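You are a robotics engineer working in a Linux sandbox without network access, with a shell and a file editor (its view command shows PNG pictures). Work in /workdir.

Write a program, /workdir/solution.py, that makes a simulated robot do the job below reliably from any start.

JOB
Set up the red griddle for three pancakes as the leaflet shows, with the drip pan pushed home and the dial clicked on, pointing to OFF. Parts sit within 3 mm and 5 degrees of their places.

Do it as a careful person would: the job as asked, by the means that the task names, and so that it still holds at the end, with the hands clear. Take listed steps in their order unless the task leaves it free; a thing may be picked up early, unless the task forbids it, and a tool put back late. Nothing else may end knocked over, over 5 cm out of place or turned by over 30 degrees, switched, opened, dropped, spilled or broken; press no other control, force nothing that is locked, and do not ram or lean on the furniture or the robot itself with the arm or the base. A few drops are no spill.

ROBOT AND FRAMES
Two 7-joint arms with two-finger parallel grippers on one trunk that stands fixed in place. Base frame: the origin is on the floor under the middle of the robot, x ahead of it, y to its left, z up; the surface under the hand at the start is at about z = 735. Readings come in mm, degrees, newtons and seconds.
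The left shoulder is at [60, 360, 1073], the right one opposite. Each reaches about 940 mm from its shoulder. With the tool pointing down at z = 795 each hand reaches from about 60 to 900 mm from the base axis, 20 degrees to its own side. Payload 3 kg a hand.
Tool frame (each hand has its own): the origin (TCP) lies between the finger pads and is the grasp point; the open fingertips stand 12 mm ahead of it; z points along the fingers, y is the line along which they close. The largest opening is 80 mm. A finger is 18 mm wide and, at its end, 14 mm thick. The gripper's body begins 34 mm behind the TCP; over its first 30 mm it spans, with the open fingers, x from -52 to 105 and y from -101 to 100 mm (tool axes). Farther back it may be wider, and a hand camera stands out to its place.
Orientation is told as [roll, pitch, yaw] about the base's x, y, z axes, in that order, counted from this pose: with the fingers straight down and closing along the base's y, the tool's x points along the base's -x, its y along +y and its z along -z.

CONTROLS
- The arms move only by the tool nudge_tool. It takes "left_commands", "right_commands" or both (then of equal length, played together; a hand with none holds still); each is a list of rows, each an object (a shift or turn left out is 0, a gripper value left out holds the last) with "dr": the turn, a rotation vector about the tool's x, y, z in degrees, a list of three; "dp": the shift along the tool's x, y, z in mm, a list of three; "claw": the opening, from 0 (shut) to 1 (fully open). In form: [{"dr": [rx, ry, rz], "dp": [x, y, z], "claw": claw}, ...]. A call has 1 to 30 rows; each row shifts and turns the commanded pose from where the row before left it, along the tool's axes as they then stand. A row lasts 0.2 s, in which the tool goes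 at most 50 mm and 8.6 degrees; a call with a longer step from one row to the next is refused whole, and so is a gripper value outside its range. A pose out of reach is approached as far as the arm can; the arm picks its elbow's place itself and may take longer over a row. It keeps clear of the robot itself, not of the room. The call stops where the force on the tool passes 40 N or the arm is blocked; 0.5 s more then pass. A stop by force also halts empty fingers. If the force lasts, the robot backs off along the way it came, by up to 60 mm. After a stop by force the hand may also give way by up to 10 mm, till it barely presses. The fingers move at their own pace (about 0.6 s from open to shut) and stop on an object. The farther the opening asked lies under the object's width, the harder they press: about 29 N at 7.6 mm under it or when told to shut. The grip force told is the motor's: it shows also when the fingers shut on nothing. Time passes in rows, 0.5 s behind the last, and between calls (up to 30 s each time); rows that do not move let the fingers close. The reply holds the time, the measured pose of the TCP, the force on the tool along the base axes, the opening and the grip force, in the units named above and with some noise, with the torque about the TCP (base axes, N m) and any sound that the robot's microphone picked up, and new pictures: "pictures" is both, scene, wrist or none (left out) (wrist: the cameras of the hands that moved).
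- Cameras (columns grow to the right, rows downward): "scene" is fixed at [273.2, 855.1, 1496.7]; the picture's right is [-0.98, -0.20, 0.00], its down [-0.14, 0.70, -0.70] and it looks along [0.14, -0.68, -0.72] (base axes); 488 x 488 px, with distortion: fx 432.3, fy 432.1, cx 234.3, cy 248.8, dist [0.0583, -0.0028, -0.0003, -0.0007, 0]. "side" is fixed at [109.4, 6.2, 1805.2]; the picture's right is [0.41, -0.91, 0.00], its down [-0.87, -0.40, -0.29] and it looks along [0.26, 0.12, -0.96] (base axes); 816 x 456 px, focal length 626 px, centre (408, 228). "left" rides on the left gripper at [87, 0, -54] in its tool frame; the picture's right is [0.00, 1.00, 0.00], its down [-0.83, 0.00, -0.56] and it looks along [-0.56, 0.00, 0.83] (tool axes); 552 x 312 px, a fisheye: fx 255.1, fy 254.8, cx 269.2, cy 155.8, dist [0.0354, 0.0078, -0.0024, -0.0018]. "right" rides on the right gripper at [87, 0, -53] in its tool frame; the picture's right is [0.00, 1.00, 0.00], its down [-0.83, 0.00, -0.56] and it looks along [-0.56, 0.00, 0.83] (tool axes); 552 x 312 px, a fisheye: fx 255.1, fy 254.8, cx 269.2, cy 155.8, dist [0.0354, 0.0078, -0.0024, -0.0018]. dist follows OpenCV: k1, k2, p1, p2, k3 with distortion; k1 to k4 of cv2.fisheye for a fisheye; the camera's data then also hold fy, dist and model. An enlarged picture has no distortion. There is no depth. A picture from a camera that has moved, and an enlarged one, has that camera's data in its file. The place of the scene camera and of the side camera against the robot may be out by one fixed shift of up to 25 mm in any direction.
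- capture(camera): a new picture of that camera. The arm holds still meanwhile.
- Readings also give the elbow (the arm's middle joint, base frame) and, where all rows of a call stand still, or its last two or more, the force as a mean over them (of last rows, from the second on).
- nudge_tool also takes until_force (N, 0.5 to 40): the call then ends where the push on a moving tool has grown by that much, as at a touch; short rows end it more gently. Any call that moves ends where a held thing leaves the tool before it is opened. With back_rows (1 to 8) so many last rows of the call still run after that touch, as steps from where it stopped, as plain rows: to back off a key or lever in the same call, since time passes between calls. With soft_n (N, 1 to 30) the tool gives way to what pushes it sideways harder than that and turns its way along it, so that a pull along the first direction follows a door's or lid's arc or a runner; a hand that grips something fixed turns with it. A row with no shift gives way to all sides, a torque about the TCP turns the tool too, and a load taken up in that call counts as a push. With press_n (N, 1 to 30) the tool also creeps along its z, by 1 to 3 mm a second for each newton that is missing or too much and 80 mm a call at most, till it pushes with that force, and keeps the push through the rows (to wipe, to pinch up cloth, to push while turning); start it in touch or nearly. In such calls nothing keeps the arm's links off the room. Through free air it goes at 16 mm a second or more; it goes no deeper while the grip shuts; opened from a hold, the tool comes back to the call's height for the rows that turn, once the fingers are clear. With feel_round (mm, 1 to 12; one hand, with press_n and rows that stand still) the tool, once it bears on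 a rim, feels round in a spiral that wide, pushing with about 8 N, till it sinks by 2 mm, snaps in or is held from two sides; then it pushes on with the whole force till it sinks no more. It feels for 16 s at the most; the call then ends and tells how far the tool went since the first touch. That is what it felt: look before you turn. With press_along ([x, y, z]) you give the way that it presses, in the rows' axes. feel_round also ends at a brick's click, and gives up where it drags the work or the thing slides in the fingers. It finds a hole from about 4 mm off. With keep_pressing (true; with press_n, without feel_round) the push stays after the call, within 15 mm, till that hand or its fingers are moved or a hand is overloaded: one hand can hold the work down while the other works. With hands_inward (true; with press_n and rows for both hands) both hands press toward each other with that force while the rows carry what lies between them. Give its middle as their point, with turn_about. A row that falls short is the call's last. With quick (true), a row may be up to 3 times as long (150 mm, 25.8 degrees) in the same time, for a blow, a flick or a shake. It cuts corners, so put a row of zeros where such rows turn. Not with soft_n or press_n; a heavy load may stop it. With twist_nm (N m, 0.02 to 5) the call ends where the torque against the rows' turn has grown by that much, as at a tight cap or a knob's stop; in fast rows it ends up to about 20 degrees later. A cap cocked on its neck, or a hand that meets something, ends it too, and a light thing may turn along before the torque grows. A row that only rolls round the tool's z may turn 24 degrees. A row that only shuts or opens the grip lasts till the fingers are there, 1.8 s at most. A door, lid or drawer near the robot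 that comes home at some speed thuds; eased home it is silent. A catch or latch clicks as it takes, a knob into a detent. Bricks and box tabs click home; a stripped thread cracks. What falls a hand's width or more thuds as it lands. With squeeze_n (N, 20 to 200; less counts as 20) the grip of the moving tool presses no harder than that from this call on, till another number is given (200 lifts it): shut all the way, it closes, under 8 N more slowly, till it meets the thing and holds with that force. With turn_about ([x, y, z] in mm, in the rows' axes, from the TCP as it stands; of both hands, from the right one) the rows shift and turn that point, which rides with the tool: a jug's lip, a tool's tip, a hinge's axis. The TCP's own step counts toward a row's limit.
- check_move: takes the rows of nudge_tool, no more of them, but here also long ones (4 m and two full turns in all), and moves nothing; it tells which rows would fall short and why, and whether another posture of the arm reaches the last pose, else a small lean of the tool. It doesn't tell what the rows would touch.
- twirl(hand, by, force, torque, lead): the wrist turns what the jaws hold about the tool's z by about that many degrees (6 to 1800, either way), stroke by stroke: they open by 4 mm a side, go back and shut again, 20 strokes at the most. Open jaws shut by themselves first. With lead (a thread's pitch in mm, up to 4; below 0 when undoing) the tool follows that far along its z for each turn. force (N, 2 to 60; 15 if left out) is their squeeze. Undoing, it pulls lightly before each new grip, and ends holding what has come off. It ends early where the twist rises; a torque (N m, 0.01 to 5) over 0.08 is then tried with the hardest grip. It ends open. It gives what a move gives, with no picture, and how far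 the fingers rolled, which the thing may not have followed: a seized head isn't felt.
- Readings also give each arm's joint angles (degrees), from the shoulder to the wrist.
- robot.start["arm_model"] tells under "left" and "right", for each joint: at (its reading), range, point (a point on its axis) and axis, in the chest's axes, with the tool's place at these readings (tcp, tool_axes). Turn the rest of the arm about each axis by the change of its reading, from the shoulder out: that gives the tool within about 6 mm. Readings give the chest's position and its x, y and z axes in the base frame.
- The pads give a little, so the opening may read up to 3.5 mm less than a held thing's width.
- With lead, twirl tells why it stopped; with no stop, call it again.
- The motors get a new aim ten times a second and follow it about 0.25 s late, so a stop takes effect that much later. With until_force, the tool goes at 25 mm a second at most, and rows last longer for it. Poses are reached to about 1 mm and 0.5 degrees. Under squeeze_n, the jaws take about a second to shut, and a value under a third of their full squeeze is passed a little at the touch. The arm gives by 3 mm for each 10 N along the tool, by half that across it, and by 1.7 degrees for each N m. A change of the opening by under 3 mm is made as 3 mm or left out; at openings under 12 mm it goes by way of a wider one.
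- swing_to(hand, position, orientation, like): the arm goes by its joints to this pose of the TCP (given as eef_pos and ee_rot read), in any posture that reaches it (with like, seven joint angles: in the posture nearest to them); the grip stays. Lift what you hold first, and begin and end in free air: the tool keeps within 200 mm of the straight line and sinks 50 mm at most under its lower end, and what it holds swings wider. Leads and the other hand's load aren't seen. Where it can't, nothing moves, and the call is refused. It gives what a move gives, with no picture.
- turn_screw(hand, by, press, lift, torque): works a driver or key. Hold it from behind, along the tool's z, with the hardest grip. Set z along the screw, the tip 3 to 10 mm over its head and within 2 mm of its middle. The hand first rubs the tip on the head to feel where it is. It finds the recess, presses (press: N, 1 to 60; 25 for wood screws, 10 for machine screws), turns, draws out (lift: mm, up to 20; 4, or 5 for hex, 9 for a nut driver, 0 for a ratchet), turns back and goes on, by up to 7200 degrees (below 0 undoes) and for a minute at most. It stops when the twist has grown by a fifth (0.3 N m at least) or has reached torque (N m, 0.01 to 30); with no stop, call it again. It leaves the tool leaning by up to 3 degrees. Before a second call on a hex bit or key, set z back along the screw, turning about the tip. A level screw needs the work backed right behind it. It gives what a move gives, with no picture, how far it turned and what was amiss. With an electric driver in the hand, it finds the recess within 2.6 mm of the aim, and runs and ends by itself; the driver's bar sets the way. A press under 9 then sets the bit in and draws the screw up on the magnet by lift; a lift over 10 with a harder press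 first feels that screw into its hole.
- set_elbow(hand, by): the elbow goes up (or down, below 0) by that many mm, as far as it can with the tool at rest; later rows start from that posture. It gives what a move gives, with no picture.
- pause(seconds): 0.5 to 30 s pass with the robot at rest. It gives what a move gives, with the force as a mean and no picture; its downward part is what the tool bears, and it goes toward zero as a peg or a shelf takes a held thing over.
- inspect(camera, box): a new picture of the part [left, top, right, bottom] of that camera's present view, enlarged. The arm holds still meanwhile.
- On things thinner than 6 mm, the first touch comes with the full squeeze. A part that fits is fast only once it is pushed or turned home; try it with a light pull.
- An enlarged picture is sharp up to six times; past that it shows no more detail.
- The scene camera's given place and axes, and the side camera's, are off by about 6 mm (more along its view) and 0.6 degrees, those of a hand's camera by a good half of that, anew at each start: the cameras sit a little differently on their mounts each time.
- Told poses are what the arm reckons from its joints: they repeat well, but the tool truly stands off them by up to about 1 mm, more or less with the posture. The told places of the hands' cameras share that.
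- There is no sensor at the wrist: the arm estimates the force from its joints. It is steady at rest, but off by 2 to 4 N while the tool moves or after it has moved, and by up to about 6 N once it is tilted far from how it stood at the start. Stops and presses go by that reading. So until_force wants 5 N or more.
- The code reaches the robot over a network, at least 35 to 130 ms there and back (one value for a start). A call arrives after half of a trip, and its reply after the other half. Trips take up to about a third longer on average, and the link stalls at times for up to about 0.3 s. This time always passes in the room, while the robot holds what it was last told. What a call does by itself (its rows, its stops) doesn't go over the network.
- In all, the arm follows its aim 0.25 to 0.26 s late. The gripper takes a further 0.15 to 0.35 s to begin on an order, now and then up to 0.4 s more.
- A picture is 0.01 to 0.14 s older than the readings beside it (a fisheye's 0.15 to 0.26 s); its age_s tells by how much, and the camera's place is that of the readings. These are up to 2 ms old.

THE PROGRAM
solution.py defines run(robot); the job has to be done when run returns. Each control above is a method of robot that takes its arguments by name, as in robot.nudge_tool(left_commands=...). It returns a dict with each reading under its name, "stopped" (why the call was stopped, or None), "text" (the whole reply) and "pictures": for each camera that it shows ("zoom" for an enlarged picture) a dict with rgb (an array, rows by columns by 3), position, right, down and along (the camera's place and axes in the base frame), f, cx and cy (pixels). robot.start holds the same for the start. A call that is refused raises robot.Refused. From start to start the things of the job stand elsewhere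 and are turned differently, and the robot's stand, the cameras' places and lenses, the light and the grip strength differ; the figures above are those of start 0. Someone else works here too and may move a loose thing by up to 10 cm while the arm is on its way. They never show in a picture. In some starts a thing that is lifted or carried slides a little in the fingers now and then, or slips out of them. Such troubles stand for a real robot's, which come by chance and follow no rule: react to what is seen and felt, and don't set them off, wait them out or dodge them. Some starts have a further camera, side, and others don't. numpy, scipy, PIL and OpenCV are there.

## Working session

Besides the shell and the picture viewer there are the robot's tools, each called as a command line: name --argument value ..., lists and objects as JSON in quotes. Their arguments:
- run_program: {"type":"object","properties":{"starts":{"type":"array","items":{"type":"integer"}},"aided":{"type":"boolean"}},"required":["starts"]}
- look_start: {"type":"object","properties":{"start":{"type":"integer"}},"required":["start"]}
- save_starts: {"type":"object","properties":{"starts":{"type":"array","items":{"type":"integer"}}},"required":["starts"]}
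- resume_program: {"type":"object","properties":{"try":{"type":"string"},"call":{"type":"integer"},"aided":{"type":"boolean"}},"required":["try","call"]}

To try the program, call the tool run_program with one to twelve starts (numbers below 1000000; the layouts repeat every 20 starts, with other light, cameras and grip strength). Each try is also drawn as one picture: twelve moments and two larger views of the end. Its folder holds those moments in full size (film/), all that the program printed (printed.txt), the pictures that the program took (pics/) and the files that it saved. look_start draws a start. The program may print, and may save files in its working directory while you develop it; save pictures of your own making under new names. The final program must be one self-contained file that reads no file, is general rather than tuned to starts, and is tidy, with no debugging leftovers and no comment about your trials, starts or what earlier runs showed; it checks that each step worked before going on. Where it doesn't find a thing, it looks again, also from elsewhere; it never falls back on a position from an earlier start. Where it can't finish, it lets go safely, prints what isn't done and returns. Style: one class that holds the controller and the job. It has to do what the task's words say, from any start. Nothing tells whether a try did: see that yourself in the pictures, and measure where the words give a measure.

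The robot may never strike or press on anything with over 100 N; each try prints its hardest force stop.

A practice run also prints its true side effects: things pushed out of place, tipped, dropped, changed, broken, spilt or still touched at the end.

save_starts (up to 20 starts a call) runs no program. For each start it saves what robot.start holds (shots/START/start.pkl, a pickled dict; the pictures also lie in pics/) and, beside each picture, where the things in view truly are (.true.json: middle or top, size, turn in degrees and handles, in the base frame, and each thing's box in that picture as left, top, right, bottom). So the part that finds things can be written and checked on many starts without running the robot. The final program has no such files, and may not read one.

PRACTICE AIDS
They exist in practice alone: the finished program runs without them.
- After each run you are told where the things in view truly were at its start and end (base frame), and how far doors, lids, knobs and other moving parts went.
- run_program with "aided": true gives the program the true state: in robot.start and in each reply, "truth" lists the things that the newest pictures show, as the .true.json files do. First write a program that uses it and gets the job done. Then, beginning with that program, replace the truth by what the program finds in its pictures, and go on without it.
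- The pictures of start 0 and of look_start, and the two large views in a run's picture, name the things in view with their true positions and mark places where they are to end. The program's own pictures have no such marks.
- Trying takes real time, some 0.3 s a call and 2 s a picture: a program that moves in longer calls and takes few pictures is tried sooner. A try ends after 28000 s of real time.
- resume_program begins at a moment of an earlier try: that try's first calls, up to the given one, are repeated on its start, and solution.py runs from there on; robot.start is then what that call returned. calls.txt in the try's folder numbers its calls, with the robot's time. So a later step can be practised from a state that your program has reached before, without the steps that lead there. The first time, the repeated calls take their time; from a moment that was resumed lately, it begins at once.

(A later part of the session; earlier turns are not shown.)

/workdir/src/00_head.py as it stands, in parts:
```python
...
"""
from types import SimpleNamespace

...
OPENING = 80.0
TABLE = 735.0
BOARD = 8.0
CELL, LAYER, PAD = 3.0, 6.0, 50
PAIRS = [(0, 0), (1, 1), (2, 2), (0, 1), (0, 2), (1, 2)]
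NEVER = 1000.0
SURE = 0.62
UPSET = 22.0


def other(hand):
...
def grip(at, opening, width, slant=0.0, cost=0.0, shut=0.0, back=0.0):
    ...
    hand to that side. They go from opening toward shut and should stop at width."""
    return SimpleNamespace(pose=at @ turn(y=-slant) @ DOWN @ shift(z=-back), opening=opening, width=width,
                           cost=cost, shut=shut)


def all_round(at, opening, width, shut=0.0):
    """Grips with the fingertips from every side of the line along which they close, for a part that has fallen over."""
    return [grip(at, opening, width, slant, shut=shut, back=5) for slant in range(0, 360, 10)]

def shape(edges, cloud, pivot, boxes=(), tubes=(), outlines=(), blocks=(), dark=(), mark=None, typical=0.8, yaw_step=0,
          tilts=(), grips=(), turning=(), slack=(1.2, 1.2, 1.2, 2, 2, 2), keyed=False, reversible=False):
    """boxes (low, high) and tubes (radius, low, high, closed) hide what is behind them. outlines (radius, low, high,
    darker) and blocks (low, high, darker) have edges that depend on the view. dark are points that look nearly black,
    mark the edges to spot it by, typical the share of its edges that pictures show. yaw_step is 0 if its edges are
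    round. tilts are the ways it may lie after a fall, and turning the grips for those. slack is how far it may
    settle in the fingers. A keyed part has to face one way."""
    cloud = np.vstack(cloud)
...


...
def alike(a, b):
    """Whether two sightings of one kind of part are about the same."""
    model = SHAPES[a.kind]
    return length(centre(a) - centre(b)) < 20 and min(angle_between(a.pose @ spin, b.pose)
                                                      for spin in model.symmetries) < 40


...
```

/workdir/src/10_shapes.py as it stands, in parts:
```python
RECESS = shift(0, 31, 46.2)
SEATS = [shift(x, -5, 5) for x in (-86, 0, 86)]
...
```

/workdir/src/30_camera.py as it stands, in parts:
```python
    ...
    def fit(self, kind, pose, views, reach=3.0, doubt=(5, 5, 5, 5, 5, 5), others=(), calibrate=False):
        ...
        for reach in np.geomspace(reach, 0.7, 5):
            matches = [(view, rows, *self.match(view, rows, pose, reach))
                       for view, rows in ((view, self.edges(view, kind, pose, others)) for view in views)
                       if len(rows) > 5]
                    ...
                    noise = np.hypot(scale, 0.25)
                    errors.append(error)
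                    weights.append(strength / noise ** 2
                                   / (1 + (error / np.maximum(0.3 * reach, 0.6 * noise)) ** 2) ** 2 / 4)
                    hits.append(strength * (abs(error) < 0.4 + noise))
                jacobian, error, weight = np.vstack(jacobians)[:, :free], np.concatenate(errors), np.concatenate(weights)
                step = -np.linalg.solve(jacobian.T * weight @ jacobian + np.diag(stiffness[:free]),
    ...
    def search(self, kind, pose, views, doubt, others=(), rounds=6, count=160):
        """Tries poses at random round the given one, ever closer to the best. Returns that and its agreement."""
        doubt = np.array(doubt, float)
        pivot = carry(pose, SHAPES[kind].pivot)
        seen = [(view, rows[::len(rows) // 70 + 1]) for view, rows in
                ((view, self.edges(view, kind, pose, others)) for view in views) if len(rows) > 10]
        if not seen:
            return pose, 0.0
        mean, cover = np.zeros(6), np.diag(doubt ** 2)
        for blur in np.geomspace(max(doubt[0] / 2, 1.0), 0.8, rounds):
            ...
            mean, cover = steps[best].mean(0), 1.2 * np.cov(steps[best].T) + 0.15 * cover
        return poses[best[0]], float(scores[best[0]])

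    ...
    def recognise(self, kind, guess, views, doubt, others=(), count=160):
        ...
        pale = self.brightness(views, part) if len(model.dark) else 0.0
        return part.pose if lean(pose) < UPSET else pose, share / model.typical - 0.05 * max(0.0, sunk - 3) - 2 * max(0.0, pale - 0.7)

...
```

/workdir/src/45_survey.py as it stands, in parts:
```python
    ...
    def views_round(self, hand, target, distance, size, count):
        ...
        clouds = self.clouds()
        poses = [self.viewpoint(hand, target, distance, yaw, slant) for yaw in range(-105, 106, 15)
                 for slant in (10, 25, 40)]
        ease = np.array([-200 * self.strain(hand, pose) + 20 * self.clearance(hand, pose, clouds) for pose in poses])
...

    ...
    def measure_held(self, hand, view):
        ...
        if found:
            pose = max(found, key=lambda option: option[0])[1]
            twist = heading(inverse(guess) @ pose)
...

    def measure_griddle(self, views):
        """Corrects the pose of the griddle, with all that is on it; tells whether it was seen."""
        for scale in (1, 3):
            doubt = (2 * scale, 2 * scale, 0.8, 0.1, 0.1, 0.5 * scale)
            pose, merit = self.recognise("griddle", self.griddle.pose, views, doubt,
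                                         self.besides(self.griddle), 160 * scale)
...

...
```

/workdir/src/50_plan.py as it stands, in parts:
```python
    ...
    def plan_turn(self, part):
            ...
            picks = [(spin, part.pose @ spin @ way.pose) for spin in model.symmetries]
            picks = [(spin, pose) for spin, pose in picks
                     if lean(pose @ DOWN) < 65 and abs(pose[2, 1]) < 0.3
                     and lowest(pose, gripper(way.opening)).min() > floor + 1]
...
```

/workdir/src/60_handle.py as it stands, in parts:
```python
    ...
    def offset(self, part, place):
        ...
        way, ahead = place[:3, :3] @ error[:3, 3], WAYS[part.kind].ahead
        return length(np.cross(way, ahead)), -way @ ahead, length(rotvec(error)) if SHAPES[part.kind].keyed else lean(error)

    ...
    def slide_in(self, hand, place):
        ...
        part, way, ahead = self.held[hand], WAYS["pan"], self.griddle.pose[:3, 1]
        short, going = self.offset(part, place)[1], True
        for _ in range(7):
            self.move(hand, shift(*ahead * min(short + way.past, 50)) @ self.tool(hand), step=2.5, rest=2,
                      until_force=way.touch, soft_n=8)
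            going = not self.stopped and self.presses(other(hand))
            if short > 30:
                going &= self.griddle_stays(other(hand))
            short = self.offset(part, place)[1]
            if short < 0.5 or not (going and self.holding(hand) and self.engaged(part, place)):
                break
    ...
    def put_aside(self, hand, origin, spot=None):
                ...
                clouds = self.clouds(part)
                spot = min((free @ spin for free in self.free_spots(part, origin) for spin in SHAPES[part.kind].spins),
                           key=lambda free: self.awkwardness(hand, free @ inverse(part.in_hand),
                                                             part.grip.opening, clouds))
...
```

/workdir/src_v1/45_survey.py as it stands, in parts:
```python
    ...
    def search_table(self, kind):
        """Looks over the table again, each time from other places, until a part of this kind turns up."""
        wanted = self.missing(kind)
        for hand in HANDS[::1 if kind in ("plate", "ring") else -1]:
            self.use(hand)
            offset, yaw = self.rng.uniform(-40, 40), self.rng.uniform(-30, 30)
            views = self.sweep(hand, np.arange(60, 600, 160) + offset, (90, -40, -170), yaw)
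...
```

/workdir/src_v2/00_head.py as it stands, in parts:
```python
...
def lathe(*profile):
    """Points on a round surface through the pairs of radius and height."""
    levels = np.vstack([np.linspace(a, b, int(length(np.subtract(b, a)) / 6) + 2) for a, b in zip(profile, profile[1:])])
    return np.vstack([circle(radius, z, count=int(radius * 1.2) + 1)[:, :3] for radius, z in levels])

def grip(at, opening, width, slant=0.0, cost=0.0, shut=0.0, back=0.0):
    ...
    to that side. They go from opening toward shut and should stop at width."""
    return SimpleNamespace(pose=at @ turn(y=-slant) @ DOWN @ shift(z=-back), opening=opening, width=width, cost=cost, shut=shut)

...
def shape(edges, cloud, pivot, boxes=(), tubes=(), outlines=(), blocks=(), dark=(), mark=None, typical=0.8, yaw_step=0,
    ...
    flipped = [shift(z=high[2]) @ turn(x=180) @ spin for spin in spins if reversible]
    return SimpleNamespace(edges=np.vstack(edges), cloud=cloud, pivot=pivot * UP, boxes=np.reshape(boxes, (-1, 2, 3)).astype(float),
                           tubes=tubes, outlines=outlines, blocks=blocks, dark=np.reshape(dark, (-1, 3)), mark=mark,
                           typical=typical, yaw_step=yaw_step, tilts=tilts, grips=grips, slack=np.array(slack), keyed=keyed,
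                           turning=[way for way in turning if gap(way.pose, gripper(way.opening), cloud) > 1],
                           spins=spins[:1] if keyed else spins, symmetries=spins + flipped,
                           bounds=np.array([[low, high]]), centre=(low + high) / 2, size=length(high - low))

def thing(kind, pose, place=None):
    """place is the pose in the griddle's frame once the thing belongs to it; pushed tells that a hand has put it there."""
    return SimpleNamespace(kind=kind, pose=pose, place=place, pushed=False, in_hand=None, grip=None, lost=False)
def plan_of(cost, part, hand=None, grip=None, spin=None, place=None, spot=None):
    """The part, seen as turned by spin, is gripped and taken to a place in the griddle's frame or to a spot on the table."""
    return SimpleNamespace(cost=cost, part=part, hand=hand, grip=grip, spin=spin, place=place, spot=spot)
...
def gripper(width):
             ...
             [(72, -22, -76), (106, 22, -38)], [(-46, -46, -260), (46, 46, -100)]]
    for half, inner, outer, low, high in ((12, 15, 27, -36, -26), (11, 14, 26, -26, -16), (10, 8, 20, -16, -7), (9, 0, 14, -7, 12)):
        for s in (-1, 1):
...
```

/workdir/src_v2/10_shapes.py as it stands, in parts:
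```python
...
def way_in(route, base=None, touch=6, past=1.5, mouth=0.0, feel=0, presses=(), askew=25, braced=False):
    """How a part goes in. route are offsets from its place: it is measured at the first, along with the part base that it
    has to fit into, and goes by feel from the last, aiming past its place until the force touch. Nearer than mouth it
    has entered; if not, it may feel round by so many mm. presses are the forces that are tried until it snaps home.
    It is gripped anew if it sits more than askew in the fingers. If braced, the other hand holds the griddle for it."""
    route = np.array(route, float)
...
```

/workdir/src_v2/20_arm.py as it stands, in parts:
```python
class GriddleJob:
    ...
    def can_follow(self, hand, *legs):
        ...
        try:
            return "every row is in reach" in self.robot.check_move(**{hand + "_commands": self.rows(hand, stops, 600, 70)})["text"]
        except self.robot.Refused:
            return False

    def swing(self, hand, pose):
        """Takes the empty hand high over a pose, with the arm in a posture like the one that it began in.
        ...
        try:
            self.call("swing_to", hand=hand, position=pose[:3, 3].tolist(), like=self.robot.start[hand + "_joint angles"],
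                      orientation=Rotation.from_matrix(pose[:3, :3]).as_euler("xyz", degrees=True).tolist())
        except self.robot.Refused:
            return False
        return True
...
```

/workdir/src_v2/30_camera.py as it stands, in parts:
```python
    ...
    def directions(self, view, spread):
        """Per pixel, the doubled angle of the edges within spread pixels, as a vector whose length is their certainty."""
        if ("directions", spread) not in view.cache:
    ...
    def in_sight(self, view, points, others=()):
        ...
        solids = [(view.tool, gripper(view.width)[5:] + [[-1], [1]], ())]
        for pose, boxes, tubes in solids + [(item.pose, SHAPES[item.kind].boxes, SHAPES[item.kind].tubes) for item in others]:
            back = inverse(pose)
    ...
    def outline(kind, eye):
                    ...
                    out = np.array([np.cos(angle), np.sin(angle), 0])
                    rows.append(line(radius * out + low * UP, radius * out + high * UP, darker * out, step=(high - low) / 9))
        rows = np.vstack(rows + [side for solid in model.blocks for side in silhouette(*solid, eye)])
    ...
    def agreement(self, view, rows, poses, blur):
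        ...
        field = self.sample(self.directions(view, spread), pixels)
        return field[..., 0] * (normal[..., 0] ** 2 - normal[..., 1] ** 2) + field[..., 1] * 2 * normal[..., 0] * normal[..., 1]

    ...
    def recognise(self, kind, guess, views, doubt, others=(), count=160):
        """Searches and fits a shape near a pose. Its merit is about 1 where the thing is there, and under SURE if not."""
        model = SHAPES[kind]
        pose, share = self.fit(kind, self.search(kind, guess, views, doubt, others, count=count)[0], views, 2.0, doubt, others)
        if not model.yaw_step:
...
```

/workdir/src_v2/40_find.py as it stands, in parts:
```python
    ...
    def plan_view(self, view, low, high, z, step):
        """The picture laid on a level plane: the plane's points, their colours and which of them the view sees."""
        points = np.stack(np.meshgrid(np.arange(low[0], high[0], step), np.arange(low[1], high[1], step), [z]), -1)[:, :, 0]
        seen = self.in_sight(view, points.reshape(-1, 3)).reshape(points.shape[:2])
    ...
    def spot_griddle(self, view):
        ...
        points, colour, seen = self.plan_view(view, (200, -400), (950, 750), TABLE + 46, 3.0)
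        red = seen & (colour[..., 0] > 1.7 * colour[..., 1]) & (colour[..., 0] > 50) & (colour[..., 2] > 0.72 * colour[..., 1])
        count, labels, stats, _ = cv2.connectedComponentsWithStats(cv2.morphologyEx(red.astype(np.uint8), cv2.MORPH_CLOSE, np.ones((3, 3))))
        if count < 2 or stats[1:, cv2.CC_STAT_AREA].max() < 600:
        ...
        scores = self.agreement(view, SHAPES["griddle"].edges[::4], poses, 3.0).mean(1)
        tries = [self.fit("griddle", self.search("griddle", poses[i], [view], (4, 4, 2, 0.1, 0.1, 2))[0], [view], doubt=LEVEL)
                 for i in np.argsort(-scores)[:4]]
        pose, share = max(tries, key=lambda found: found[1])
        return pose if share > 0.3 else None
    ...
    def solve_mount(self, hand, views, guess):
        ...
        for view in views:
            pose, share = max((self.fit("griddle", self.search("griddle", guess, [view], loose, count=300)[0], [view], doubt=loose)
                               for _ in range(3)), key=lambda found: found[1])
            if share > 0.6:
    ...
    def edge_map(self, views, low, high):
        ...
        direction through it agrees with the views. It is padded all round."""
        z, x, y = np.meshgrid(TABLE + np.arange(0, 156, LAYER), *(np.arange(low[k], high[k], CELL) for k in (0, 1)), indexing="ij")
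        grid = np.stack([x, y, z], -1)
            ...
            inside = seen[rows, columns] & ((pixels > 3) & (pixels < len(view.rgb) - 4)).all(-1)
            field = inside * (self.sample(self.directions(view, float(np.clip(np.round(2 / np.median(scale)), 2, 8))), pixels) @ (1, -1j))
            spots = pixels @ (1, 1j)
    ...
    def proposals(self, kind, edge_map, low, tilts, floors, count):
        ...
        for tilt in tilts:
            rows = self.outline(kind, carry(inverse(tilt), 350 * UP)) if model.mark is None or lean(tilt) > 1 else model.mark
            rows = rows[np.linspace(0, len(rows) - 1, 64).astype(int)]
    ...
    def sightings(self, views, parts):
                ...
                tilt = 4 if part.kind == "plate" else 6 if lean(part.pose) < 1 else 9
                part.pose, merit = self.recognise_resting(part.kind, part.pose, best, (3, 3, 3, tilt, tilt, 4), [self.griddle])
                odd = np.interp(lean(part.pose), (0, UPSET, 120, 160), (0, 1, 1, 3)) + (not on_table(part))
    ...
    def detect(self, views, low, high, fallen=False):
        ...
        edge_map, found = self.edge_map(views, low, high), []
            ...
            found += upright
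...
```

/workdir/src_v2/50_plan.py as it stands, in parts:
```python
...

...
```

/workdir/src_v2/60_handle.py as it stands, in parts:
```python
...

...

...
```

```bash
cd /workdir; cp dev/core.py /tmp/core_old.py; rm -r src; cp -r src_v2 src; cd dev; python3 - <<'E'
from sub import sub
p='/workdir/src/10_shapes.py'; s=open(p).read()
a=s.index('RECESS ='); b=s.index('KIT =')
new='''# Places in the griddle's frame; the seats of the rings are in the plate's.
RECESS = shift(0, 31, 46.2)
SEATS = [shift(x, -5, 5) for x in (-86, 0, 86)]
SLOT = shift(-70, -66.3, 8.8)
SHAFT = shift(99.7, -58, 48.5)

SHAPES = {
    "griddle": shape(
        edges=[*(line((-113, y, 46.2), (113, y, 46.2), thin=1, step=8) for y in (2, 31, 60)),
               *(line((115 * s, 31 - 2 * s, 46.2), (115 * s, 31 - 27 * s, 46.2), thin=1, step=3) for s in (-1, 1)),
               frame(132.2, 47.2, 46.2, 1, y=31, corner=2), frame(135.8, 50.8, 52, -1, y=31),
               frame(143.1, 57.6, 52, y=31, corner=10), line((-133, -88, 46), (133, -88, 46)),
               *(line((155 * s, -66, 46), (155 * s, 66, 46)) for s in (-1, 1)),
               circle(4.6, 46, x=33.5, y=-56, count=12), circle(9, 47.5, -1, x=99.7, y=-58, count=20)],
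        cloud=[block((-155, -88, 0), (155, 88, 46), 9), frame(140, 54, 52, y=31, corner=0)[:, :3],
               carry(SHAFT, lathe((3, 0), (3, 12)))],
        boxes=[[(-154, -87, 0), (154, 87, 45.5)],
               [(-142, -26, 45), (142, -20, 51.6)], [(-142, 82, 45), (142, 88, 51.6)],
               [(-142, -20, 45), (-136, 82, 51.6)], [(136, -20, 45), (142, 82, 51.6)]],
        pivot=46, typical=0.9, yaw_step=4),
    "leaflet": shape(
        edges=[line((-200, 0, 4), (200, 0, 4), step=12),
               *(line((210 * s, 3, 9), (210 * s, 90, 159), step=12) for s in (-1, 1))],
        cloud=[line((-210, 0.58 * z, z + 4), (210, 0.58 * z, z + 4), step=12)[:, :3] for z in range(0, 265, 10)],
        pivot=4),
    "plate": shape(
        edges=[frame(135, 50, 5, 0, -1, step=7), frame(135, 50, 0, 0, 1, step=7),
               line((-125, 48.7, 29.7), (125, 48.7, 29.7), (0, -1, 0), facing=(0, -1, 0), step=8),
               line((-125, 45, 5), (125, 45, 5), (0, 1, 0), facing=(0, -1, 0), step=8),
               *(circle(*ridge, *seat[:2, 3], count=28) for seat in SEATS
                 for ridge in ((34.6, 9, 1, 1), (34.6, 5, -1, 1), (33, 9, -1, -1), (31.8, 5, 1, -1)))],
        cloud=[block((-135, -50, 0), (135, 50, 5), 9), block((-131, 45, 5), (131, 49, 30))],
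        boxes=[[(-134.5, -49.5, 0.3), (134.5, 49.5, 4.7)], [(-130, 45.5, 4), (130, 48.3, 29.3)]],
        dark=[(x, y, 5) for x in range(-120, 121, 40) for y in (-40, 0, 36)],
        tilts=[turn(x, y) for x in range(-24, 25, 12) for y in range(-14, 15, 7)],
        grips=[grip(shift(x, 47, 23) @ turn(z=yaw), 20, 4.5, cost=abs(x) / 30)
               for x in (0, -30, 30) for yaw in (0, 180)],
        turning=[way for yaw in (0, 180) for way in all_round(shift(0, 47, 20) @ turn(z=yaw), 20, 4.5)],
        pivot=5, yaw_step=4, keyed=True),
    "ring": shape(
        edges=[circle(29.9, 40, -1), circle(30.9, 40, 0, -1), circle(29.9, 0, 0, -1), circle(30.9, 0, 0, 1)],
        cloud=[lathe((31, 0), (31, 40))],
        tubes=[(30.4, 0.3, 39.6, False)], outlines=[(30.9, 2, 38, 0)],
        tilts=[turn(x) for x in (30, 60, 90)],
        grips=[*(grip(shift(0, 0, 38), 77, 61.5, slant, abs(slant) / 20) for slant in (0, -15, 15, -25)),
               *(grip(shift(0, 30.4 * s, 40), 18, 2.5, slant, 1.5 + abs(slant) / 20)
                 for s in (-1, 1) for slant in (0, -20))],
        turning=all_round(shift(z=31), 77, 61.5),
        pivot=30, typical=0.66, reversible=True),
    "collar": shape(
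        edges=[circle(28, 52, -1), circle(28.5, 52, 0, -1), circle(28, 0, 0, -1), circle(28.5, 0, 0, 1)],
        cloud=[lathe((28.5, 0), (28.5, 52))],
        tubes=[(28.25, 0.2, 51.7, False)], outlines=[(28.5, 2, 50, 0)],
        tilts=[turn(x) for x in (30, 60, 90)],
        grips=[grip(shift(0, 28.2 * s, 54), 18, 2.2, slant, abs(slant) / 15) for s in (-1, 1) for slant in (0, -15)],
        turning=all_round(shift(z=41), 74, 51, shut=49),
        pivot=40, typical=0.84, reversible=True),
    "cover": shape(
        edges=[circle(37.4, 0), circle(37.5, 3.5, 0, -1),
               circle(11, 88.4, -1, -1, count=40), circle(11, 78, -1, 1, count=40)],
        cloud=[lathe((39, 0), (39, 52), (34, 62), (22, 69), (11, 71), (11, 90), (0, 90))],
        tubes=[(10.5, 78.5, 88, True)], outlines=[(39, 4, 48, 0), (11, 79, 87, -1)],
        dark=circle(4, 90, count=4)[:, :3], mark=np.vstack([circle(11, 88.4, count=40), circle(11, 82, count=24)]),
        tilts=[turn(x) for x in (30, 60, 90, 115)],
        grips=[grip(shift(z=85), 46, 21.5, slant, abs(slant) / 15) for slant in (0, -15)],
        turning=all_round(shift(z=84), 46, 21.5),
        pivot=84, typical=0.68),
    "pan": shape(
        edges=[*(line((29.4 * s, -18, 16), (29.4 * s, 41, 16), step=4) for s in (-1, 1)),
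               line((-25, 45.4, 16), (25, 45.4, 16), step=4), line((-10, -25.2, 20), (10, -25.2, 20), step=3)],
        cloud=[block((-30, -22, 0), (30, 46, 16)), block((-35, -25, 0), (35, -22, 22)),
               block((-13, -46, 3), (13, -26, 19))],
        boxes=[[(-34.5, -24.8, 0.9), (34.5, -22.4, 21.6)], [(-12.4, -45.2, 3.4), (12.4, -24, 18.6)],
               [(-29, -22, 0.5), (29, 45, 15)]],
        blocks=[((-34.9, -25.2, 0.5), (34.9, -22, 22), 1), ((-12.8, -45.6, 2.4), (12.8, -23.6, 19.2), 1)],
        dark=[(x, y, z) for x in (-7, 7) for y in (-40, -32) for z in (3, 19)],
        tilts=[turn(x) for x in (-30, 30, -150, 150, 180)] + [turn(y=y) for y in (-30, 30, -90, 90, -150, 150)],
        grips=[grip(shift(0, y, 16.5) @ turn(z=90), 44, 26, slant, slant / 30)
               for y, slant in ((-38.5, 0), (-40.5, 10))],
        turning=[*(way for s in (-1, 1) for z in (7, 15)
                   for way in all_round(shift(0, -37, z) @ turn(z=90 * s), 44, 26)),
                 *(way for s in (-1, 1) for way in all_round(shift(0, -38, 11) @ turn(x=90 * s), 36, 17))],
        pivot=16, typical=0.72, yaw_step=10, slack=(0.6, 0.6, 1, 0.4, 0.4, 0.4), keyed=True),
    "dial": shape(
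        edges=[circle(16.2, 0, 0, 1, count=32), circle(16.2, 2.6, count=32), circle(13.4, 3.3, -1, 1, count=32),
               circle(13.4, 16.9, count=32), circle(12.2, 18.2, 0, 1, count=32),
               underside(circle(16.2, 0, count=32)), underside(circle(3.6, 0, -1, count=24))],
        cloud=[lathe((16, 0), (13, 18), (0, 18))],
        tubes=[(12.8, 0, 16.3, True), (15.6, 0.2, 2.3, True)], outlines=[(13.4, 4, 16, 0)],
        dark=[(0, y, 18.6) for y in (3, 6, 9)] + list(circle(2, 0, count=5)[:, :3]),
        tilts=[turn(x) for x in (40, 100, 140, 180)],
        grips=[grip(shift(z=17) @ turn(z=yaw), 46, 28, slant, abs((yaw + 45) % 90 - 45) / 12)
               for yaw in range(0, 360, 15) for slant in (0, 10)],
        turning=[way for z in (3, 13) for way in all_round(shift(z=z), 50, 29.5)],
        pivot=14, typical=0.66, keyed=True),
}
'''
open(p,'w').write(s[:a]+new+s[b:])
sub('src/00_head.py','''TABLE = 735.0
BOARD = 8.0
CELL, LAYER, PAD = 3.0, 6.0, 50
PAIRS = [(0, 0), (1, 1), (2, 2), (0, 1), (0, 2), (1, 2)]
NEVER = 1000.0
SURE = 0.62
UPSET = 22.0
''','''TABLE = 735.0
BOARD = 8.0                         # thickness of the prep boards
CELL, LAYER, PAD = 3.0, 6.0, 50     # width and height of an edge map's cells, and its margin in cells
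PAIRS = [(0, 0), (1, 1), (2, 2), (0, 1), (0, 2), (1, 2)]
LEVEL = (5, 5, 0.3, 0.02, 0.02, 3)  # doubt in the pose of a thing that stands on the table
NEVER = 1000.0                      # cost of what can't be done
SURE = 0.62                         # merit from which a fitted shape counts as seen
UPSET = 22.0                        # lean from which a part counts as fallen over
''',
'''    levels = np.vstack([np.linspace(a, b, int(length(np.subtract(b, a)) / 6) + 2) for a, b in zip(profile, profile[1:])])
    return np.vstack([circle(radius, z, count=int(radius * 1.2) + 1)[:, :3] for radius, z in levels])''',
'''    levels = [np.linspace(a, b, int(length(np.subtract(b, a)) / 6) + 2) for a, b in zip(profile, profile[1:])]
    return np.vstack([circle(radius, z, count=int(radius * 1.2) + 1)[:, :3] for radius, z in np.vstack(levels)])''',
'''    return SimpleNamespace(pose=at @ turn(y=-slant) @ DOWN @ shift(z=-back), opening=opening, width=width, cost=cost, shut=shut)''',
'''    pose = at @ turn(y=-slant) @ DOWN @ shift(z=-back)
    return SimpleNamespace(pose=pose, opening=opening, width=width, cost=cost, shut=shut)''',
'''    return SimpleNamespace(edges=np.vstack(edges), cloud=cloud, pivot=pivot * UP, boxes=np.reshape(boxes, (-1, 2, 3)).astype(float),
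                           tubes=tubes, outlines=outlines, blocks=blocks, dark=np.reshape(dark, (-1, 3)), mark=mark,
                           typical=typical, yaw_step=yaw_step, tilts=tilts, grips=grips, slack=np.array(slack), keyed=keyed,
                           turning=[way for way in turning if gap(way.pose, gripper(way.opening), cloud) > 1],
                           spins=spins[:1] if keyed else spins, symmetries=spins + flipped,
                           bounds=np.array([[low, high]]), centre=(low + high) / 2, size=length(high - low))''',
'''    return SimpleNamespace(
        edges=np.vstack(edges), cloud=cloud, pivot=pivot * UP, boxes=np.reshape(boxes, (-1, 2, 3)).astype(float),
        tubes=tubes, outlines=outlines, blocks=blocks, dark=np.reshape(dark, (-1, 3)), mark=mark, typical=typical,
        yaw_step=yaw_step, tilts=tilts, grips=grips, slack=np.array(slack), keyed=keyed,
        turning=[way for way in turning if gap(way.pose, gripper(way.opening), cloud) > 1],
        spins=spins[:1] if keyed else spins, symmetries=spins + flipped,
        bounds=np.array([[low, high]]), centre=(low + high) / 2, size=length(high - low))''',
'''    """boxes (low, high) and tubes (radius, low, high, closed) hide what is behind them. outlines (radius, low, high,
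    darker) and blocks (low, high, darker) have edges that depend on the view. dark are points that look nearly black,
    mark the edges to spot it by, typical the share of its edges that pictures show. yaw_step is 0 if its edges are
    round. tilts are the ways it may lie after a fall, and turning the grips for those. slack is how far it may
    settle in the fingers. A keyed part has to face one way."""''',
'''    """The model of a kind of thing.

    edges, cloud     what it is recognised by, and points on its surface
    pivot            the height about which fitting turns it
    boxes, tubes     (low, high) and (radius, low, high, closed): solids that hide what is behind them
    outlines, blocks (radius, low, high, darker) and (low, high, darker): solids whose edges depend on the view
    dark, mark       points that look nearly black, and the edges to spot it by
    typical          the share of its edges that a picture shows
    yaw_step         how finely its turn is searched; 0 if its edges are round
    tilts            the ways it may lie after a fall
    grips, turning   the ways to hold it when it stands, and when it has fallen over
    slack            how far it may settle in the fingers
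    keyed            it has to face one way
    reversible       it is the same upside down
    """''',
'''"""place is the pose in the griddle's frame once the thing belongs to it; pushed tells that a hand has put it there."""''','''"""place is its pose in the griddle's frame once it belongs there; pushed tells that a hand has put it in."""''',
'''"""The part, seen as turned by spin, is gripped and taken to a place in the griddle's frame or to a spot on the table."""''','''"""The part, seen as turned by spin, is gripped and taken to a place on the griddle or a spot on the table."""''',
'''    model = SHAPES[a.kind]
    return length(centre(a) - centre(b)) < 20 and min(angle_between(a.pose @ spin, b.pose) for spin in model.symmetries) < 40''',
'''    return (length(centre(a) - centre(b)) < 20
            and any(angle_between(a.pose @ spin, b.pose) < 40 for spin in SHAPES[a.kind].symmetries))''',
'''    for half, inner, outer, low, high in ((12, 15, 27, -36, -26), (11, 14, 26, -26, -16), (10, 8, 20, -16, -7), (9, 0, 14, -7, 12)):''',
'''    finger = [(12, 15, 27, -36, -26), (11, 14, 26, -26, -16), (10, 8, 20, -16, -7), (9, 0, 14, -7, 12)]
    for half, inner, outer, low, high in finger:''')
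sub('src/10_shapes.py','''    """How a part goes in. route are offsets from its place: it is measured at the first, along with the part base that it
    has to fit into, and goes by feel from the last, aiming past its place until the force touch. Nearer than mouth it
    has entered; if not, it may feel round by so many mm. presses are the forces that are tried until it snaps home.
    It is gripped anew if it sits more than askew in the fingers. If braced, the other hand holds the griddle for it."""''',
'''    """How a part goes into its place.

    route       offsets from the place; the part is measured at the first and goes by feel from the last
    base        the kind of part that it has to fit into
    touch, past the force that ends the push, and how far beyond the place that aims
    mouth, feel it has entered when it is nearer than mouth; if not, it may feel round by so many mm
    presses     the forces that are tried until it snaps home
    askew       it is gripped anew if it leans more than this in the fingers
    braced      the other hand has to hold the griddle
    """''')
sub('src/20_arm.py','''        try:
            return "every row is in reach" in self.robot.check_move(**{hand + "_commands": self.rows(hand, stops, 600, 70)})["text"]
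        except self.robot.Refused:
            return False
''','''        try:
            reply = self.robot.check_move(**{hand + "_commands": self.rows(hand, stops, 600, 70)})
        except self.robot.Refused:
            return False
        return "every row is in reach" in reply["text"]
''','''        try:
            self.call("swing_to", hand=hand, position=pose[:3, 3].tolist(), like=self.robot.start[hand + "_joint angles"],
                      orientation=Rotation.from_matrix(pose[:3, :3]).as_euler("xyz", degrees=True).tolist())
''','''        angles = Rotation.from_matrix(pose[:3, :3]).as_euler("xyz", degrees=True)
        try:
            self.call("swing_to", hand=hand, position=pose[:3, 3].tolist(), orientation=angles.tolist(),
                      like=self.robot.start[hand + "_joint angles"])
''')
sub('src/30_camera.py','''"""Per pixel, the doubled angle of the edges within spread pixels, as a vector whose length is their certainty."""''','''"""Per pixel, the doubled angle of the edges within spread pixels, as a vector as long as it is certain."""''',
'''        for pose, boxes, tubes in solids + [(item.pose, SHAPES[item.kind].boxes, SHAPES[item.kind].tubes) for item in others]:''',
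'''        solids += [(item.pose, SHAPES[item.kind].boxes, SHAPES[item.kind].tubes) for item in others]
        for pose, boxes, tubes in solids:''',
'''                    rows.append(line(radius * out + low * UP, radius * out + high * UP, darker * out, step=(high - low) / 9))''',
'''                    foot = radius * out
                    rows.append(line(foot + low * UP, foot + high * UP, darker * out, step=(high - low) / 9))''',
'''            matches = [(view, rows, *self.match(view, rows, pose, reach))
                       for view, rows in ((view, self.edges(view, kind, pose, others)) for view in views) if len(rows) > 5]''',
'''            seen = [(view, self.edges(view, kind, pose, others)) for view in views]
            matches = [(view, rows, *self.match(view, rows, pose, reach)) for view, rows in seen if len(rows) > 5]''',
'''                    errors.append(error)
                    weights.append(strength / noise ** 2 / (1 + (error / np.maximum(0.3 * reach, 0.6 * noise)) ** 2) ** 2 / 4)''',
'''                    tolerance = np.maximum(0.3 * reach, 0.6 * noise)
                    errors.append(error)
                    weights.append(strength / noise ** 2 / (1 + (error / tolerance) ** 2) ** 2 / 4)''',
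'''                jacobian, error, weight = np.vstack(jacobians)[:, :free], np.concatenate(errors), np.concatenate(weights)''',
'''                jacobian, error, weight = np.vstack(jacobians)[:, :free], np.hstack(errors), np.hstack(weights)''',
'''        return field[..., 0] * (normal[..., 0] ** 2 - normal[..., 1] ** 2) + field[..., 1] * 2 * normal[..., 0] * normal[..., 1]''',
'''        u, v = normal[..., 0], normal[..., 1]
        return field[..., 0] * (u ** 2 - v ** 2) + field[..., 1] * 2 * u * v''',
'''        seen = [(view, rows[::len(rows) // 70 + 1]) for view, rows in
                ((view, self.edges(view, kind, pose, others)) for view in views) if len(rows) > 10]''',
'''        seen = [(view, self.edges(view, kind, pose, others)) for view in views]
        seen = [(view, rows[::len(rows) // 70 + 1]) for view, rows in seen if len(rows) > 10]''',
'''"""Searches and fits a shape near a pose. Its merit is about 1 where the thing is there, and under SURE if not."""''','''"""Searches and fits a shape near a pose. The merit is about 1 if the thing is there, under SURE if not."""''',
'''        pose, share = self.fit(kind, self.search(kind, guess, views, doubt, others, count=count)[0], views, 2.0, doubt, others)''',
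'''        rough = self.search(kind, guess, views, doubt, others, count=count)
        pose, share = self.fit(kind, rough, views, 2.0, doubt, others)''',
'''        return part.pose if lean(pose) < UPSET else pose, share / model.typical - 0.05 * max(0.0, sunk - 3) - 2 * max(0.0, pale - 0.7)''',
'''        merit = share / model.typical - 0.05 * max(0.0, sunk - 3) - 2 * max(0.0, pale - 0.7)
        return (part.pose if lean(pose) < UPSET else pose), merit''',
'''ever closer to the best. Returns that and its agreement."""''','''ever closer to the best, and returns that."""''',
'''        if not seen:
            return pose, 0.0
        mean,''','''        if not seen:
            return pose
        mean,''','''        return poses[best[0]], float(scores[best[0]])''','''        return poses[best[0]]''')
sub('src/40_find.py','''        points = np.stack(np.meshgrid(np.arange(low[0], high[0], step), np.arange(low[1], high[1], step), [z]), -1)[:, :, 0]''',
'''        xs, ys = (np.arange(low[k], high[k], step) for k in (0, 1))
        points = np.stack(np.meshgrid(xs, ys, [z]), -1)[:, :, 0]''',
'''        red = seen & (colour[..., 0] > 1.7 * colour[..., 1]) & (colour[..., 0] > 50) & (colour[..., 2] > 0.72 * colour[..., 1])
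        count, labels, stats, _ = cv2.connectedComponentsWithStats(cv2.morphologyEx(red.astype(np.uint8), cv2.MORPH_CLOSE, np.ones((3, 3))))''',
'''        red, green, blue = np.moveaxis(colour, -1, 0)
        mask = (seen & (red > 1.7 * green) & (red > 50) & (blue > 0.72 * green)).astype(np.uint8)
        mask = cv2.morphologyEx(mask, cv2.MORPH_CLOSE, np.ones((3, 3)))
        count, labels, stats, _ = cv2.connectedComponentsWithStats(mask)''',
'''        tries = [self.fit("griddle", self.search("griddle", poses[i], [view], (4, 4, 2, 0.1, 0.1, 2))[0], [view], doubt=LEVEL)
                 for i in np.argsort(-scores)[:4]]
        pose, share = max(tries, key=lambda found: found[1])''',
'''        starts = [self.search("griddle", poses[i], [view], (4, 4, 2, 0.1, 0.1, 2)) for i in np.argsort(-scores)[:4]]
        pose, share = max((self.fit("griddle", start, [view], doubt=LEVEL) for start in starts), key=itemgetter(1))''',
'''            pose, share = max((self.fit("griddle", self.search("griddle", guess, [view], loose, count=300)[0], [view], doubt=loose)
                               for _ in range(3)), key=lambda found: found[1])''',
'''            starts = [self.search("griddle", guess, [view], loose, count=300) for _ in range(3)]
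            pose, share = max((self.fit("griddle", start, [view], doubt=loose) for start in starts), key=itemgetter(1))''',
'''        z, x, y = np.meshgrid(TABLE + np.arange(0, 156, LAYER), *(np.arange(low[k], high[k], CELL) for k in (0, 1)), indexing="ij")''',
'''        xs, ys = (np.arange(low[k], high[k], CELL) for k in (0, 1))
        z, x, y = np.meshgrid(TABLE + np.arange(0, 156, LAYER), xs, ys, indexing="ij")''',
'''            field = inside * (self.sample(self.directions(view, float(np.clip(np.round(2 / np.median(scale)), 2, 8))), pixels) @ (1, -1j))''',
'''            spread = float(np.clip(np.round(2 / np.median(scale)), 2, 8))
            field = inside * (self.sample(self.directions(view, spread), pixels) @ (1, -1j))''',
'''            rows = self.outline(kind, carry(inverse(tilt), 350 * UP)) if model.mark is None or lean(tilt) > 1 else model.mark''',
'''            marked = model.mark is not None and lean(tilt) <= 1
            rows = model.mark if marked else self.outline(kind, carry(inverse(tilt), 350 * UP))''',
'''                part.pose, merit = self.recognise_resting(part.kind, part.pose, best, (3, 3, 3, tilt, tilt, 4), [self.griddle])''',
'''                doubt = (3, 3, 3, tilt, tilt, 4)
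                part.pose, merit = self.recognise_resting(part.kind, part.pose, best, doubt, [self.griddle])''',
'''"""Adds the missing parts that the views show between two corners of the table; with fallen, also in odd poses."""''','''"""Adds the missing parts that the views show between two corners of the table; with fallen, in any pose."""''',
'''            upright = self.sightings(views, self.proposals(kind, edge_map, low, [np.eye(4)], floors, 2 * self.missing(kind) + 4))
            found += upright
            if fallen and sum(merit > 1.1 and self.fits_in(part) for merit, part in upright) < self.missing(kind):''',
'''            wanted = self.missing(kind)
            upright = self.sightings(views, self.proposals(kind, edge_map, low, [np.eye(4)], floors, 2 * wanted + 4))
            found += upright
            if fallen and sum(merit > 1.1 and self.fits_in(part) for merit, part in upright) < wanted:''',
'''            if not nests and (gap(item.pose, solid, middle) < 1 or gap(part.pose, model.bounds, centre(item)[None]) < 1):''',
'''            if not nests and min(gap(item.pose, solid, middle), gap(part.pose, model.bounds, centre(item)[None])) < 1:''')
sub('src/00_head.py','from types import','from operator import itemgetter\nfrom types import')
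sub('src/45_survey.py','''        poses = [self.viewpoint(hand, target, distance, yaw, slant) for yaw in range(-105, 106, 15) for slant in (10, 25, 40)]''',
'''        poses = [self.viewpoint(hand, target, distance, yaw, slant)
                 for yaw in range(-105, 106, 15) for slant in (10, 25, 40)]''',
'''        for hand, x, y in (("left", 540, 150), ("left", 480, 400), ("right", 540, -100), ("left", 620, 250), ("right", 500, -350)):
            self.use(hand)
            pose = self.spot_griddle(self.glance(hand, self.viewpoint(hand, np.array([x, y, TABLE + 46]), 420, 0, 10)))''',
'''        """Looks over the table from one place after another till the griddle is seen."""
        for x, y in ((540, 150), (480, 400), (540, -100), (620, 250), (500, -350)):
            hand = "left" if y > 0 else "right"
            self.use(hand)
            pose = self.spot_griddle(self.glance(hand, self.viewpoint(hand, np.array([x, y, TABLE + 46]), 420, 0, 10)))''',
'''            pose = self.solve_mount(hand, self.views_round(hand, carry(self.griddle.pose, 46 * UP), distance, 350, 4), self.griddle.pose)''',
'''            views = self.views_round(hand, carry(self.griddle.pose, 46 * UP), distance, 350, 4)
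            pose = self.solve_mount(hand, views, self.griddle.pose)''',
'''                views = self.sweep(hand, np.arange(0, 500, 160) + self.rng.uniform(0, 80), (90, -40, -170), self.rng.uniform(-30, 30))
                self.detect(views, self.griddle.pose[:2, 3] - (340, 680), self.griddle.pose[:2, 3] + (260, 680), fallen=True)''',
'''                across, middle = np.arange(0, 500, 160) + self.rng.uniform(0, 80), self.griddle.pose[:2, 3]
                views = self.sweep(hand, across, (90, -40, -170), self.rng.uniform(-30, 30))
                self.detect(views, middle - (340, 680), middle + (260, 680), fallen=True)''',
'''            pose, merit = self.recognise(part.kind, shift(z=-drop) @ guess, [view], scale * SHAPES[part.kind].slack, others, 100 + 60 * scale)''',
'''            doubt = scale * SHAPES[part.kind].slack
            pose, merit = self.recognise(part.kind, shift(z=-drop) @ guess, [view], doubt, others, 100 + 60 * scale)''',
'''max(found, key=lambda option: option[0])[1]''','''max(found, key=itemgetter(0))[1]''',
'''        for scale in (1, 3):
            doubt = (2 * scale, 2 * scale, 0.8, 0.1, 0.1, 0.5 * scale)
            pose, merit = self.recognise("griddle", self.griddle.pose, views, doubt, self.besides(self.griddle), 160 * scale)''',
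'''        others = self.besides(self.griddle)
        for scale in (1, 3):
            doubt = (2 * scale, 2 * scale, 0.8, 0.1, 0.1, 0.5 * scale)
            pose, merit = self.recognise("griddle", self.griddle.pose, views, doubt, others, 160 * scale)''',
'''"""How far the part of a kind that lies under a place has shifted in its seat, as a pose in the griddle's frame."""''','''"""How far the part of a kind that lies under a place has shifted in its seat, in the griddle's frame."""''')
sub('src/50_plan.py','''"""Goes up, across and down to a pose, no higher than it takes to clear everything; tells whether it got there."""''','''"""Goes up, across and down to a pose, no higher than it takes to clear all; tells whether it got there."""''',
'''                if all(self.clearance(hand, pose, clouds) >= (14 if part else 25) for pose in self.trace(hand, stops[:-1], 20)):''',
'''                poses = self.trace(hand, stops[:-1], 20)
                if all(self.clearance(hand, pose, clouds) >= (14 if part else 25) for pose in poses):''',
'''        """The cost of a pose of the hand, from the arm's strain, tight gaps, a turned wrist, reaching into the far corners
        of the table, where other work stands, and having failed there before. NEVER or more if it can't be taken."""''',
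'''        """The cost of a pose of the hand, NEVER or more if it can't be taken. It comes from the arm's strain, tight
        gaps, a turned arm, reaching into the table's far corners, where other work stands, and having failed there."""''',
'''        return (5 * strain ** 2 + 8 * (strain > 1) + (np.maximum(14 - gaps, 0) ** 2).sum() / 50 + NEVER * (gaps.min() < 1)
                + abs(self.wrist_yaw(hand, pose)) / 300 + abs(self.bearing(hand, pose)) / 150 + max(0.0, overreach) / 40 + 15 * failures)''',
'''        tight = (np.maximum(14 - gaps, 0) ** 2).sum() / 50 + NEVER * (gaps.min() < 1)
        turned = abs(self.wrist_yaw(hand, pose)) / 300 + abs(self.bearing(hand, pose)) / 150
        return 5 * strain ** 2 + 8 * (strain > 1) + tight + turned + max(0.0, overreach) / 40 + 15 * failures''',
'''"""Poses in which a part could be set down on the table, a board or where it came from; upright, or tilted as rest."""''','''"""Poses in which a part could be set down, at a spot or where it came from; upright, or tilted as rest."""''',
'''        bases = [self.griddle.pose @ shift(*spot) for spot in SPOTS] + [shift(z=TABLE - origin[2, 3]) @ levelled(origin)]''',
'''        bases = [self.griddle.pose @ shift(*spot) for spot in SPOTS]
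        bases.append(shift(z=TABLE - origin[2, 3]) @ levelled(origin))''',
'''            picks = [(spin, pose) for spin, pose in picks
                     if lean(pose @ DOWN) < 65 and abs(pose[2, 1]) < 0.3 and lowest(pose, gripper(way.opening)).min() > floor + 1]''',
'''            picks = [(spin, pose) for spin, pose in picks if lean(pose @ DOWN) < 65 and abs(pose[2, 1]) < 0.3
                     and lowest(pose, gripper(way.opening)).min() > floor + 1]''')
sub('src/60_handle.py','''        """Whether nothing has left the fingers and, where they were told to shut, they are as far apart as the part is wide."""
        way = self.held[hand].grip
        return not self.held[hand].lost and (way.shut > 0 or (self.width(hand) > 1.0 and abs(self.width(hand) - way.width) < 5))''',
'''        """Whether nothing has left the fingers and, if told to shut, they are as far apart as the part is wide."""
        part, width = self.held[hand], self.width(hand)
        return not part.lost and (part.grip.shut > 0 or (width > 1.0 and abs(width - part.grip.width) < 5))''',
'''        self.nudge(hand, [{} for _ in range(rows)], press_n=force, press_along=(-UP @ self.tool(hand)[:3, :3]).tolist(), **options)''',
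'''        down = -UP @ self.tool(hand)[:3, :3]
        self.nudge(hand, [{} for _ in range(rows)], press_n=force, press_along=down.tolist(), **options)''',
'''"""Looks at a part twice on the way down to it; tells whether it lies as planned. If it is gone, looks for it."""''','''"""Looks at a part twice on the way down to it, or for it if it is gone; tells whether it lies as planned."""''',
'''"""Holds the griddle down with shut fingers, so that it doesn't slide away from the pan; tells whether it does."""''','''"""Holds the griddle down with shut fingers, so that the pan can't push it away; tells whether it does."""''',
'''        return length(np.cross(way, ahead)), -way @ ahead, length(rotvec(error)) if SHAPES[part.kind].keyed else lean(error)''',
'''        angle = length(rotvec(error)) if SHAPES[part.kind].keyed else lean(error)
        return length(np.cross(way, ahead)), -way @ ahead, angle''',
'''        cost = self.awkwardness(hand, self.griddle.pose @ place @ inverse(part.in_hand), part.grip.opening, self.clouds(part))
        if cost >= NEVER or lean(part.grip.pose @ part.in_hand) > way.askew:''',
'''        goal = self.griddle.pose @ place @ inverse(part.in_hand)
        cost = self.awkwardness(hand, goal, part.grip.opening, self.clouds(part))
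        if cost >= NEVER or lean(part.grip.pose @ part.in_hand) > way.askew:''',
'''        self.carry_to(hand, self.griddle.pose @ shift(*way.ahead * way.past) @ place, step=2.5, rest=2, until_force=way.touch)''',
'''        aim = self.griddle.pose @ shift(*way.ahead * way.past) @ place
        self.carry_to(hand, aim, step=2.5, rest=2, until_force=way.touch)''',
'''                spot = min((free @ spin for free in self.free_spots(part, origin) for spin in SHAPES[part.kind].spins),
                           key=lambda free: self.awkwardness(hand, free @ inverse(part.in_hand), part.grip.opening, clouds))''',
'''                spots = [free @ spin for free in self.free_spots(part, origin) for spin in SHAPES[part.kind].spins]
                costs = [self.awkwardness(hand, at @ inverse(part.in_hand), part.grip.opening, clouds) for at in spots]
                spot = spots[np.argmin(costs)]''',
'''        short, going = self.offset(part, place)[1], True
''','''        short = self.offset(part, place)[1]
''',
'''            going = not self.stopped and self.presses(other(hand))
            if short > 30:
                going &= self.griddle_stays(other(hand))
            short = self.offset(part, place)[1]
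''','''            going = not self.stopped and self.presses(other(hand))
            going &= short < 30 or self.griddle_stays(other(hand))
            short = self.offset(part, place)[1]
''')
E
cd ..; cp -r src /tmp/src_pre; python3 dev/wrap.py; diff -r /tmp/src_pre src | grep '^>' | cut -c3-; grep -n 'self.search(' src/*.py; python3 dev/build.py dev/t_log.py; grep -c '.\{121,\}' dev/core.py; wc -l dev/core.py
python3 - <<'E'
import sys; sys.path[:0]=['/tmp','/workdir/dev']
import core,core_old,numpy as np
def same(a,b):
    if hasattr(a,'__dict__') and not isinstance(a,np.ndarray): return all(same(v,vars(b)[k]) or print('diff',k) for k,v in vars(a).items())
    if isinstance(a,(list,tuple)): return len(a)==len(b) and all(same(x,y) for x,y in zip(a,b))
    if a is None or isinstance(a,str): return a==b
    return np.shape(a)==np.shape(b) and np.allclose(a,b)
print({k:same(core.SHAPES[k],core_old.SHAPES[k]) for k in core.SHAPES})
E
```

```text
    """A way to hold a part. The fingers close along the y of the pose at, with the camera at its -x; slant leans the
    hand to that side. They go from opening toward shut and should stop at width."""
        self.mount = {hand: inverse(self.tool(hand)) @ self.told_camera(robot.start["pictures"][hand])
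                      for hand in HANDS}
        """Moves a shape onto its edges in the views. doubt says how far the first pose may be off along and about the
        base axes. With calibrate, the camera's mount is fitted too. Returns the pose and the share of edges found."""
        poses = [self.viewpoint(hand, carry(self.griddle.pose, (x, y, 46)), 350, yaw, 14 if y > 0 else 4)
                 for x, y in spots]
        put += 40 * any(item.place is None and gap(route[-1], model.bounds, surface(item)) < 2
                        for item in self.besides(part))
                pick = [self.awkwardness(hand, pose, way.opening, clouds) + (lean(pose @ DOWN) / 45) ** 2
                        for _, pose in picks]
src/30_camera.py:234:        rough = self.search(kind, guess, views, doubt, others, count=count)
src/40_find.py:24:        starts = [self.search("griddle", poses[i], [view], (4, 4, 2, 0.1, 0.1, 2)) for i in np.argsort(-scores)[:4]]
src/40_find.py:50:            starts = [self.search("griddle", guess, [view], loose, count=300) for _ in range(3)]
0
1571 dev/core.py
{'griddle': True, 'leaflet': True, 'plate': True, 'ring': True, 'collar': True, 'cover': True, 'pan': True, 'dial': True}
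```

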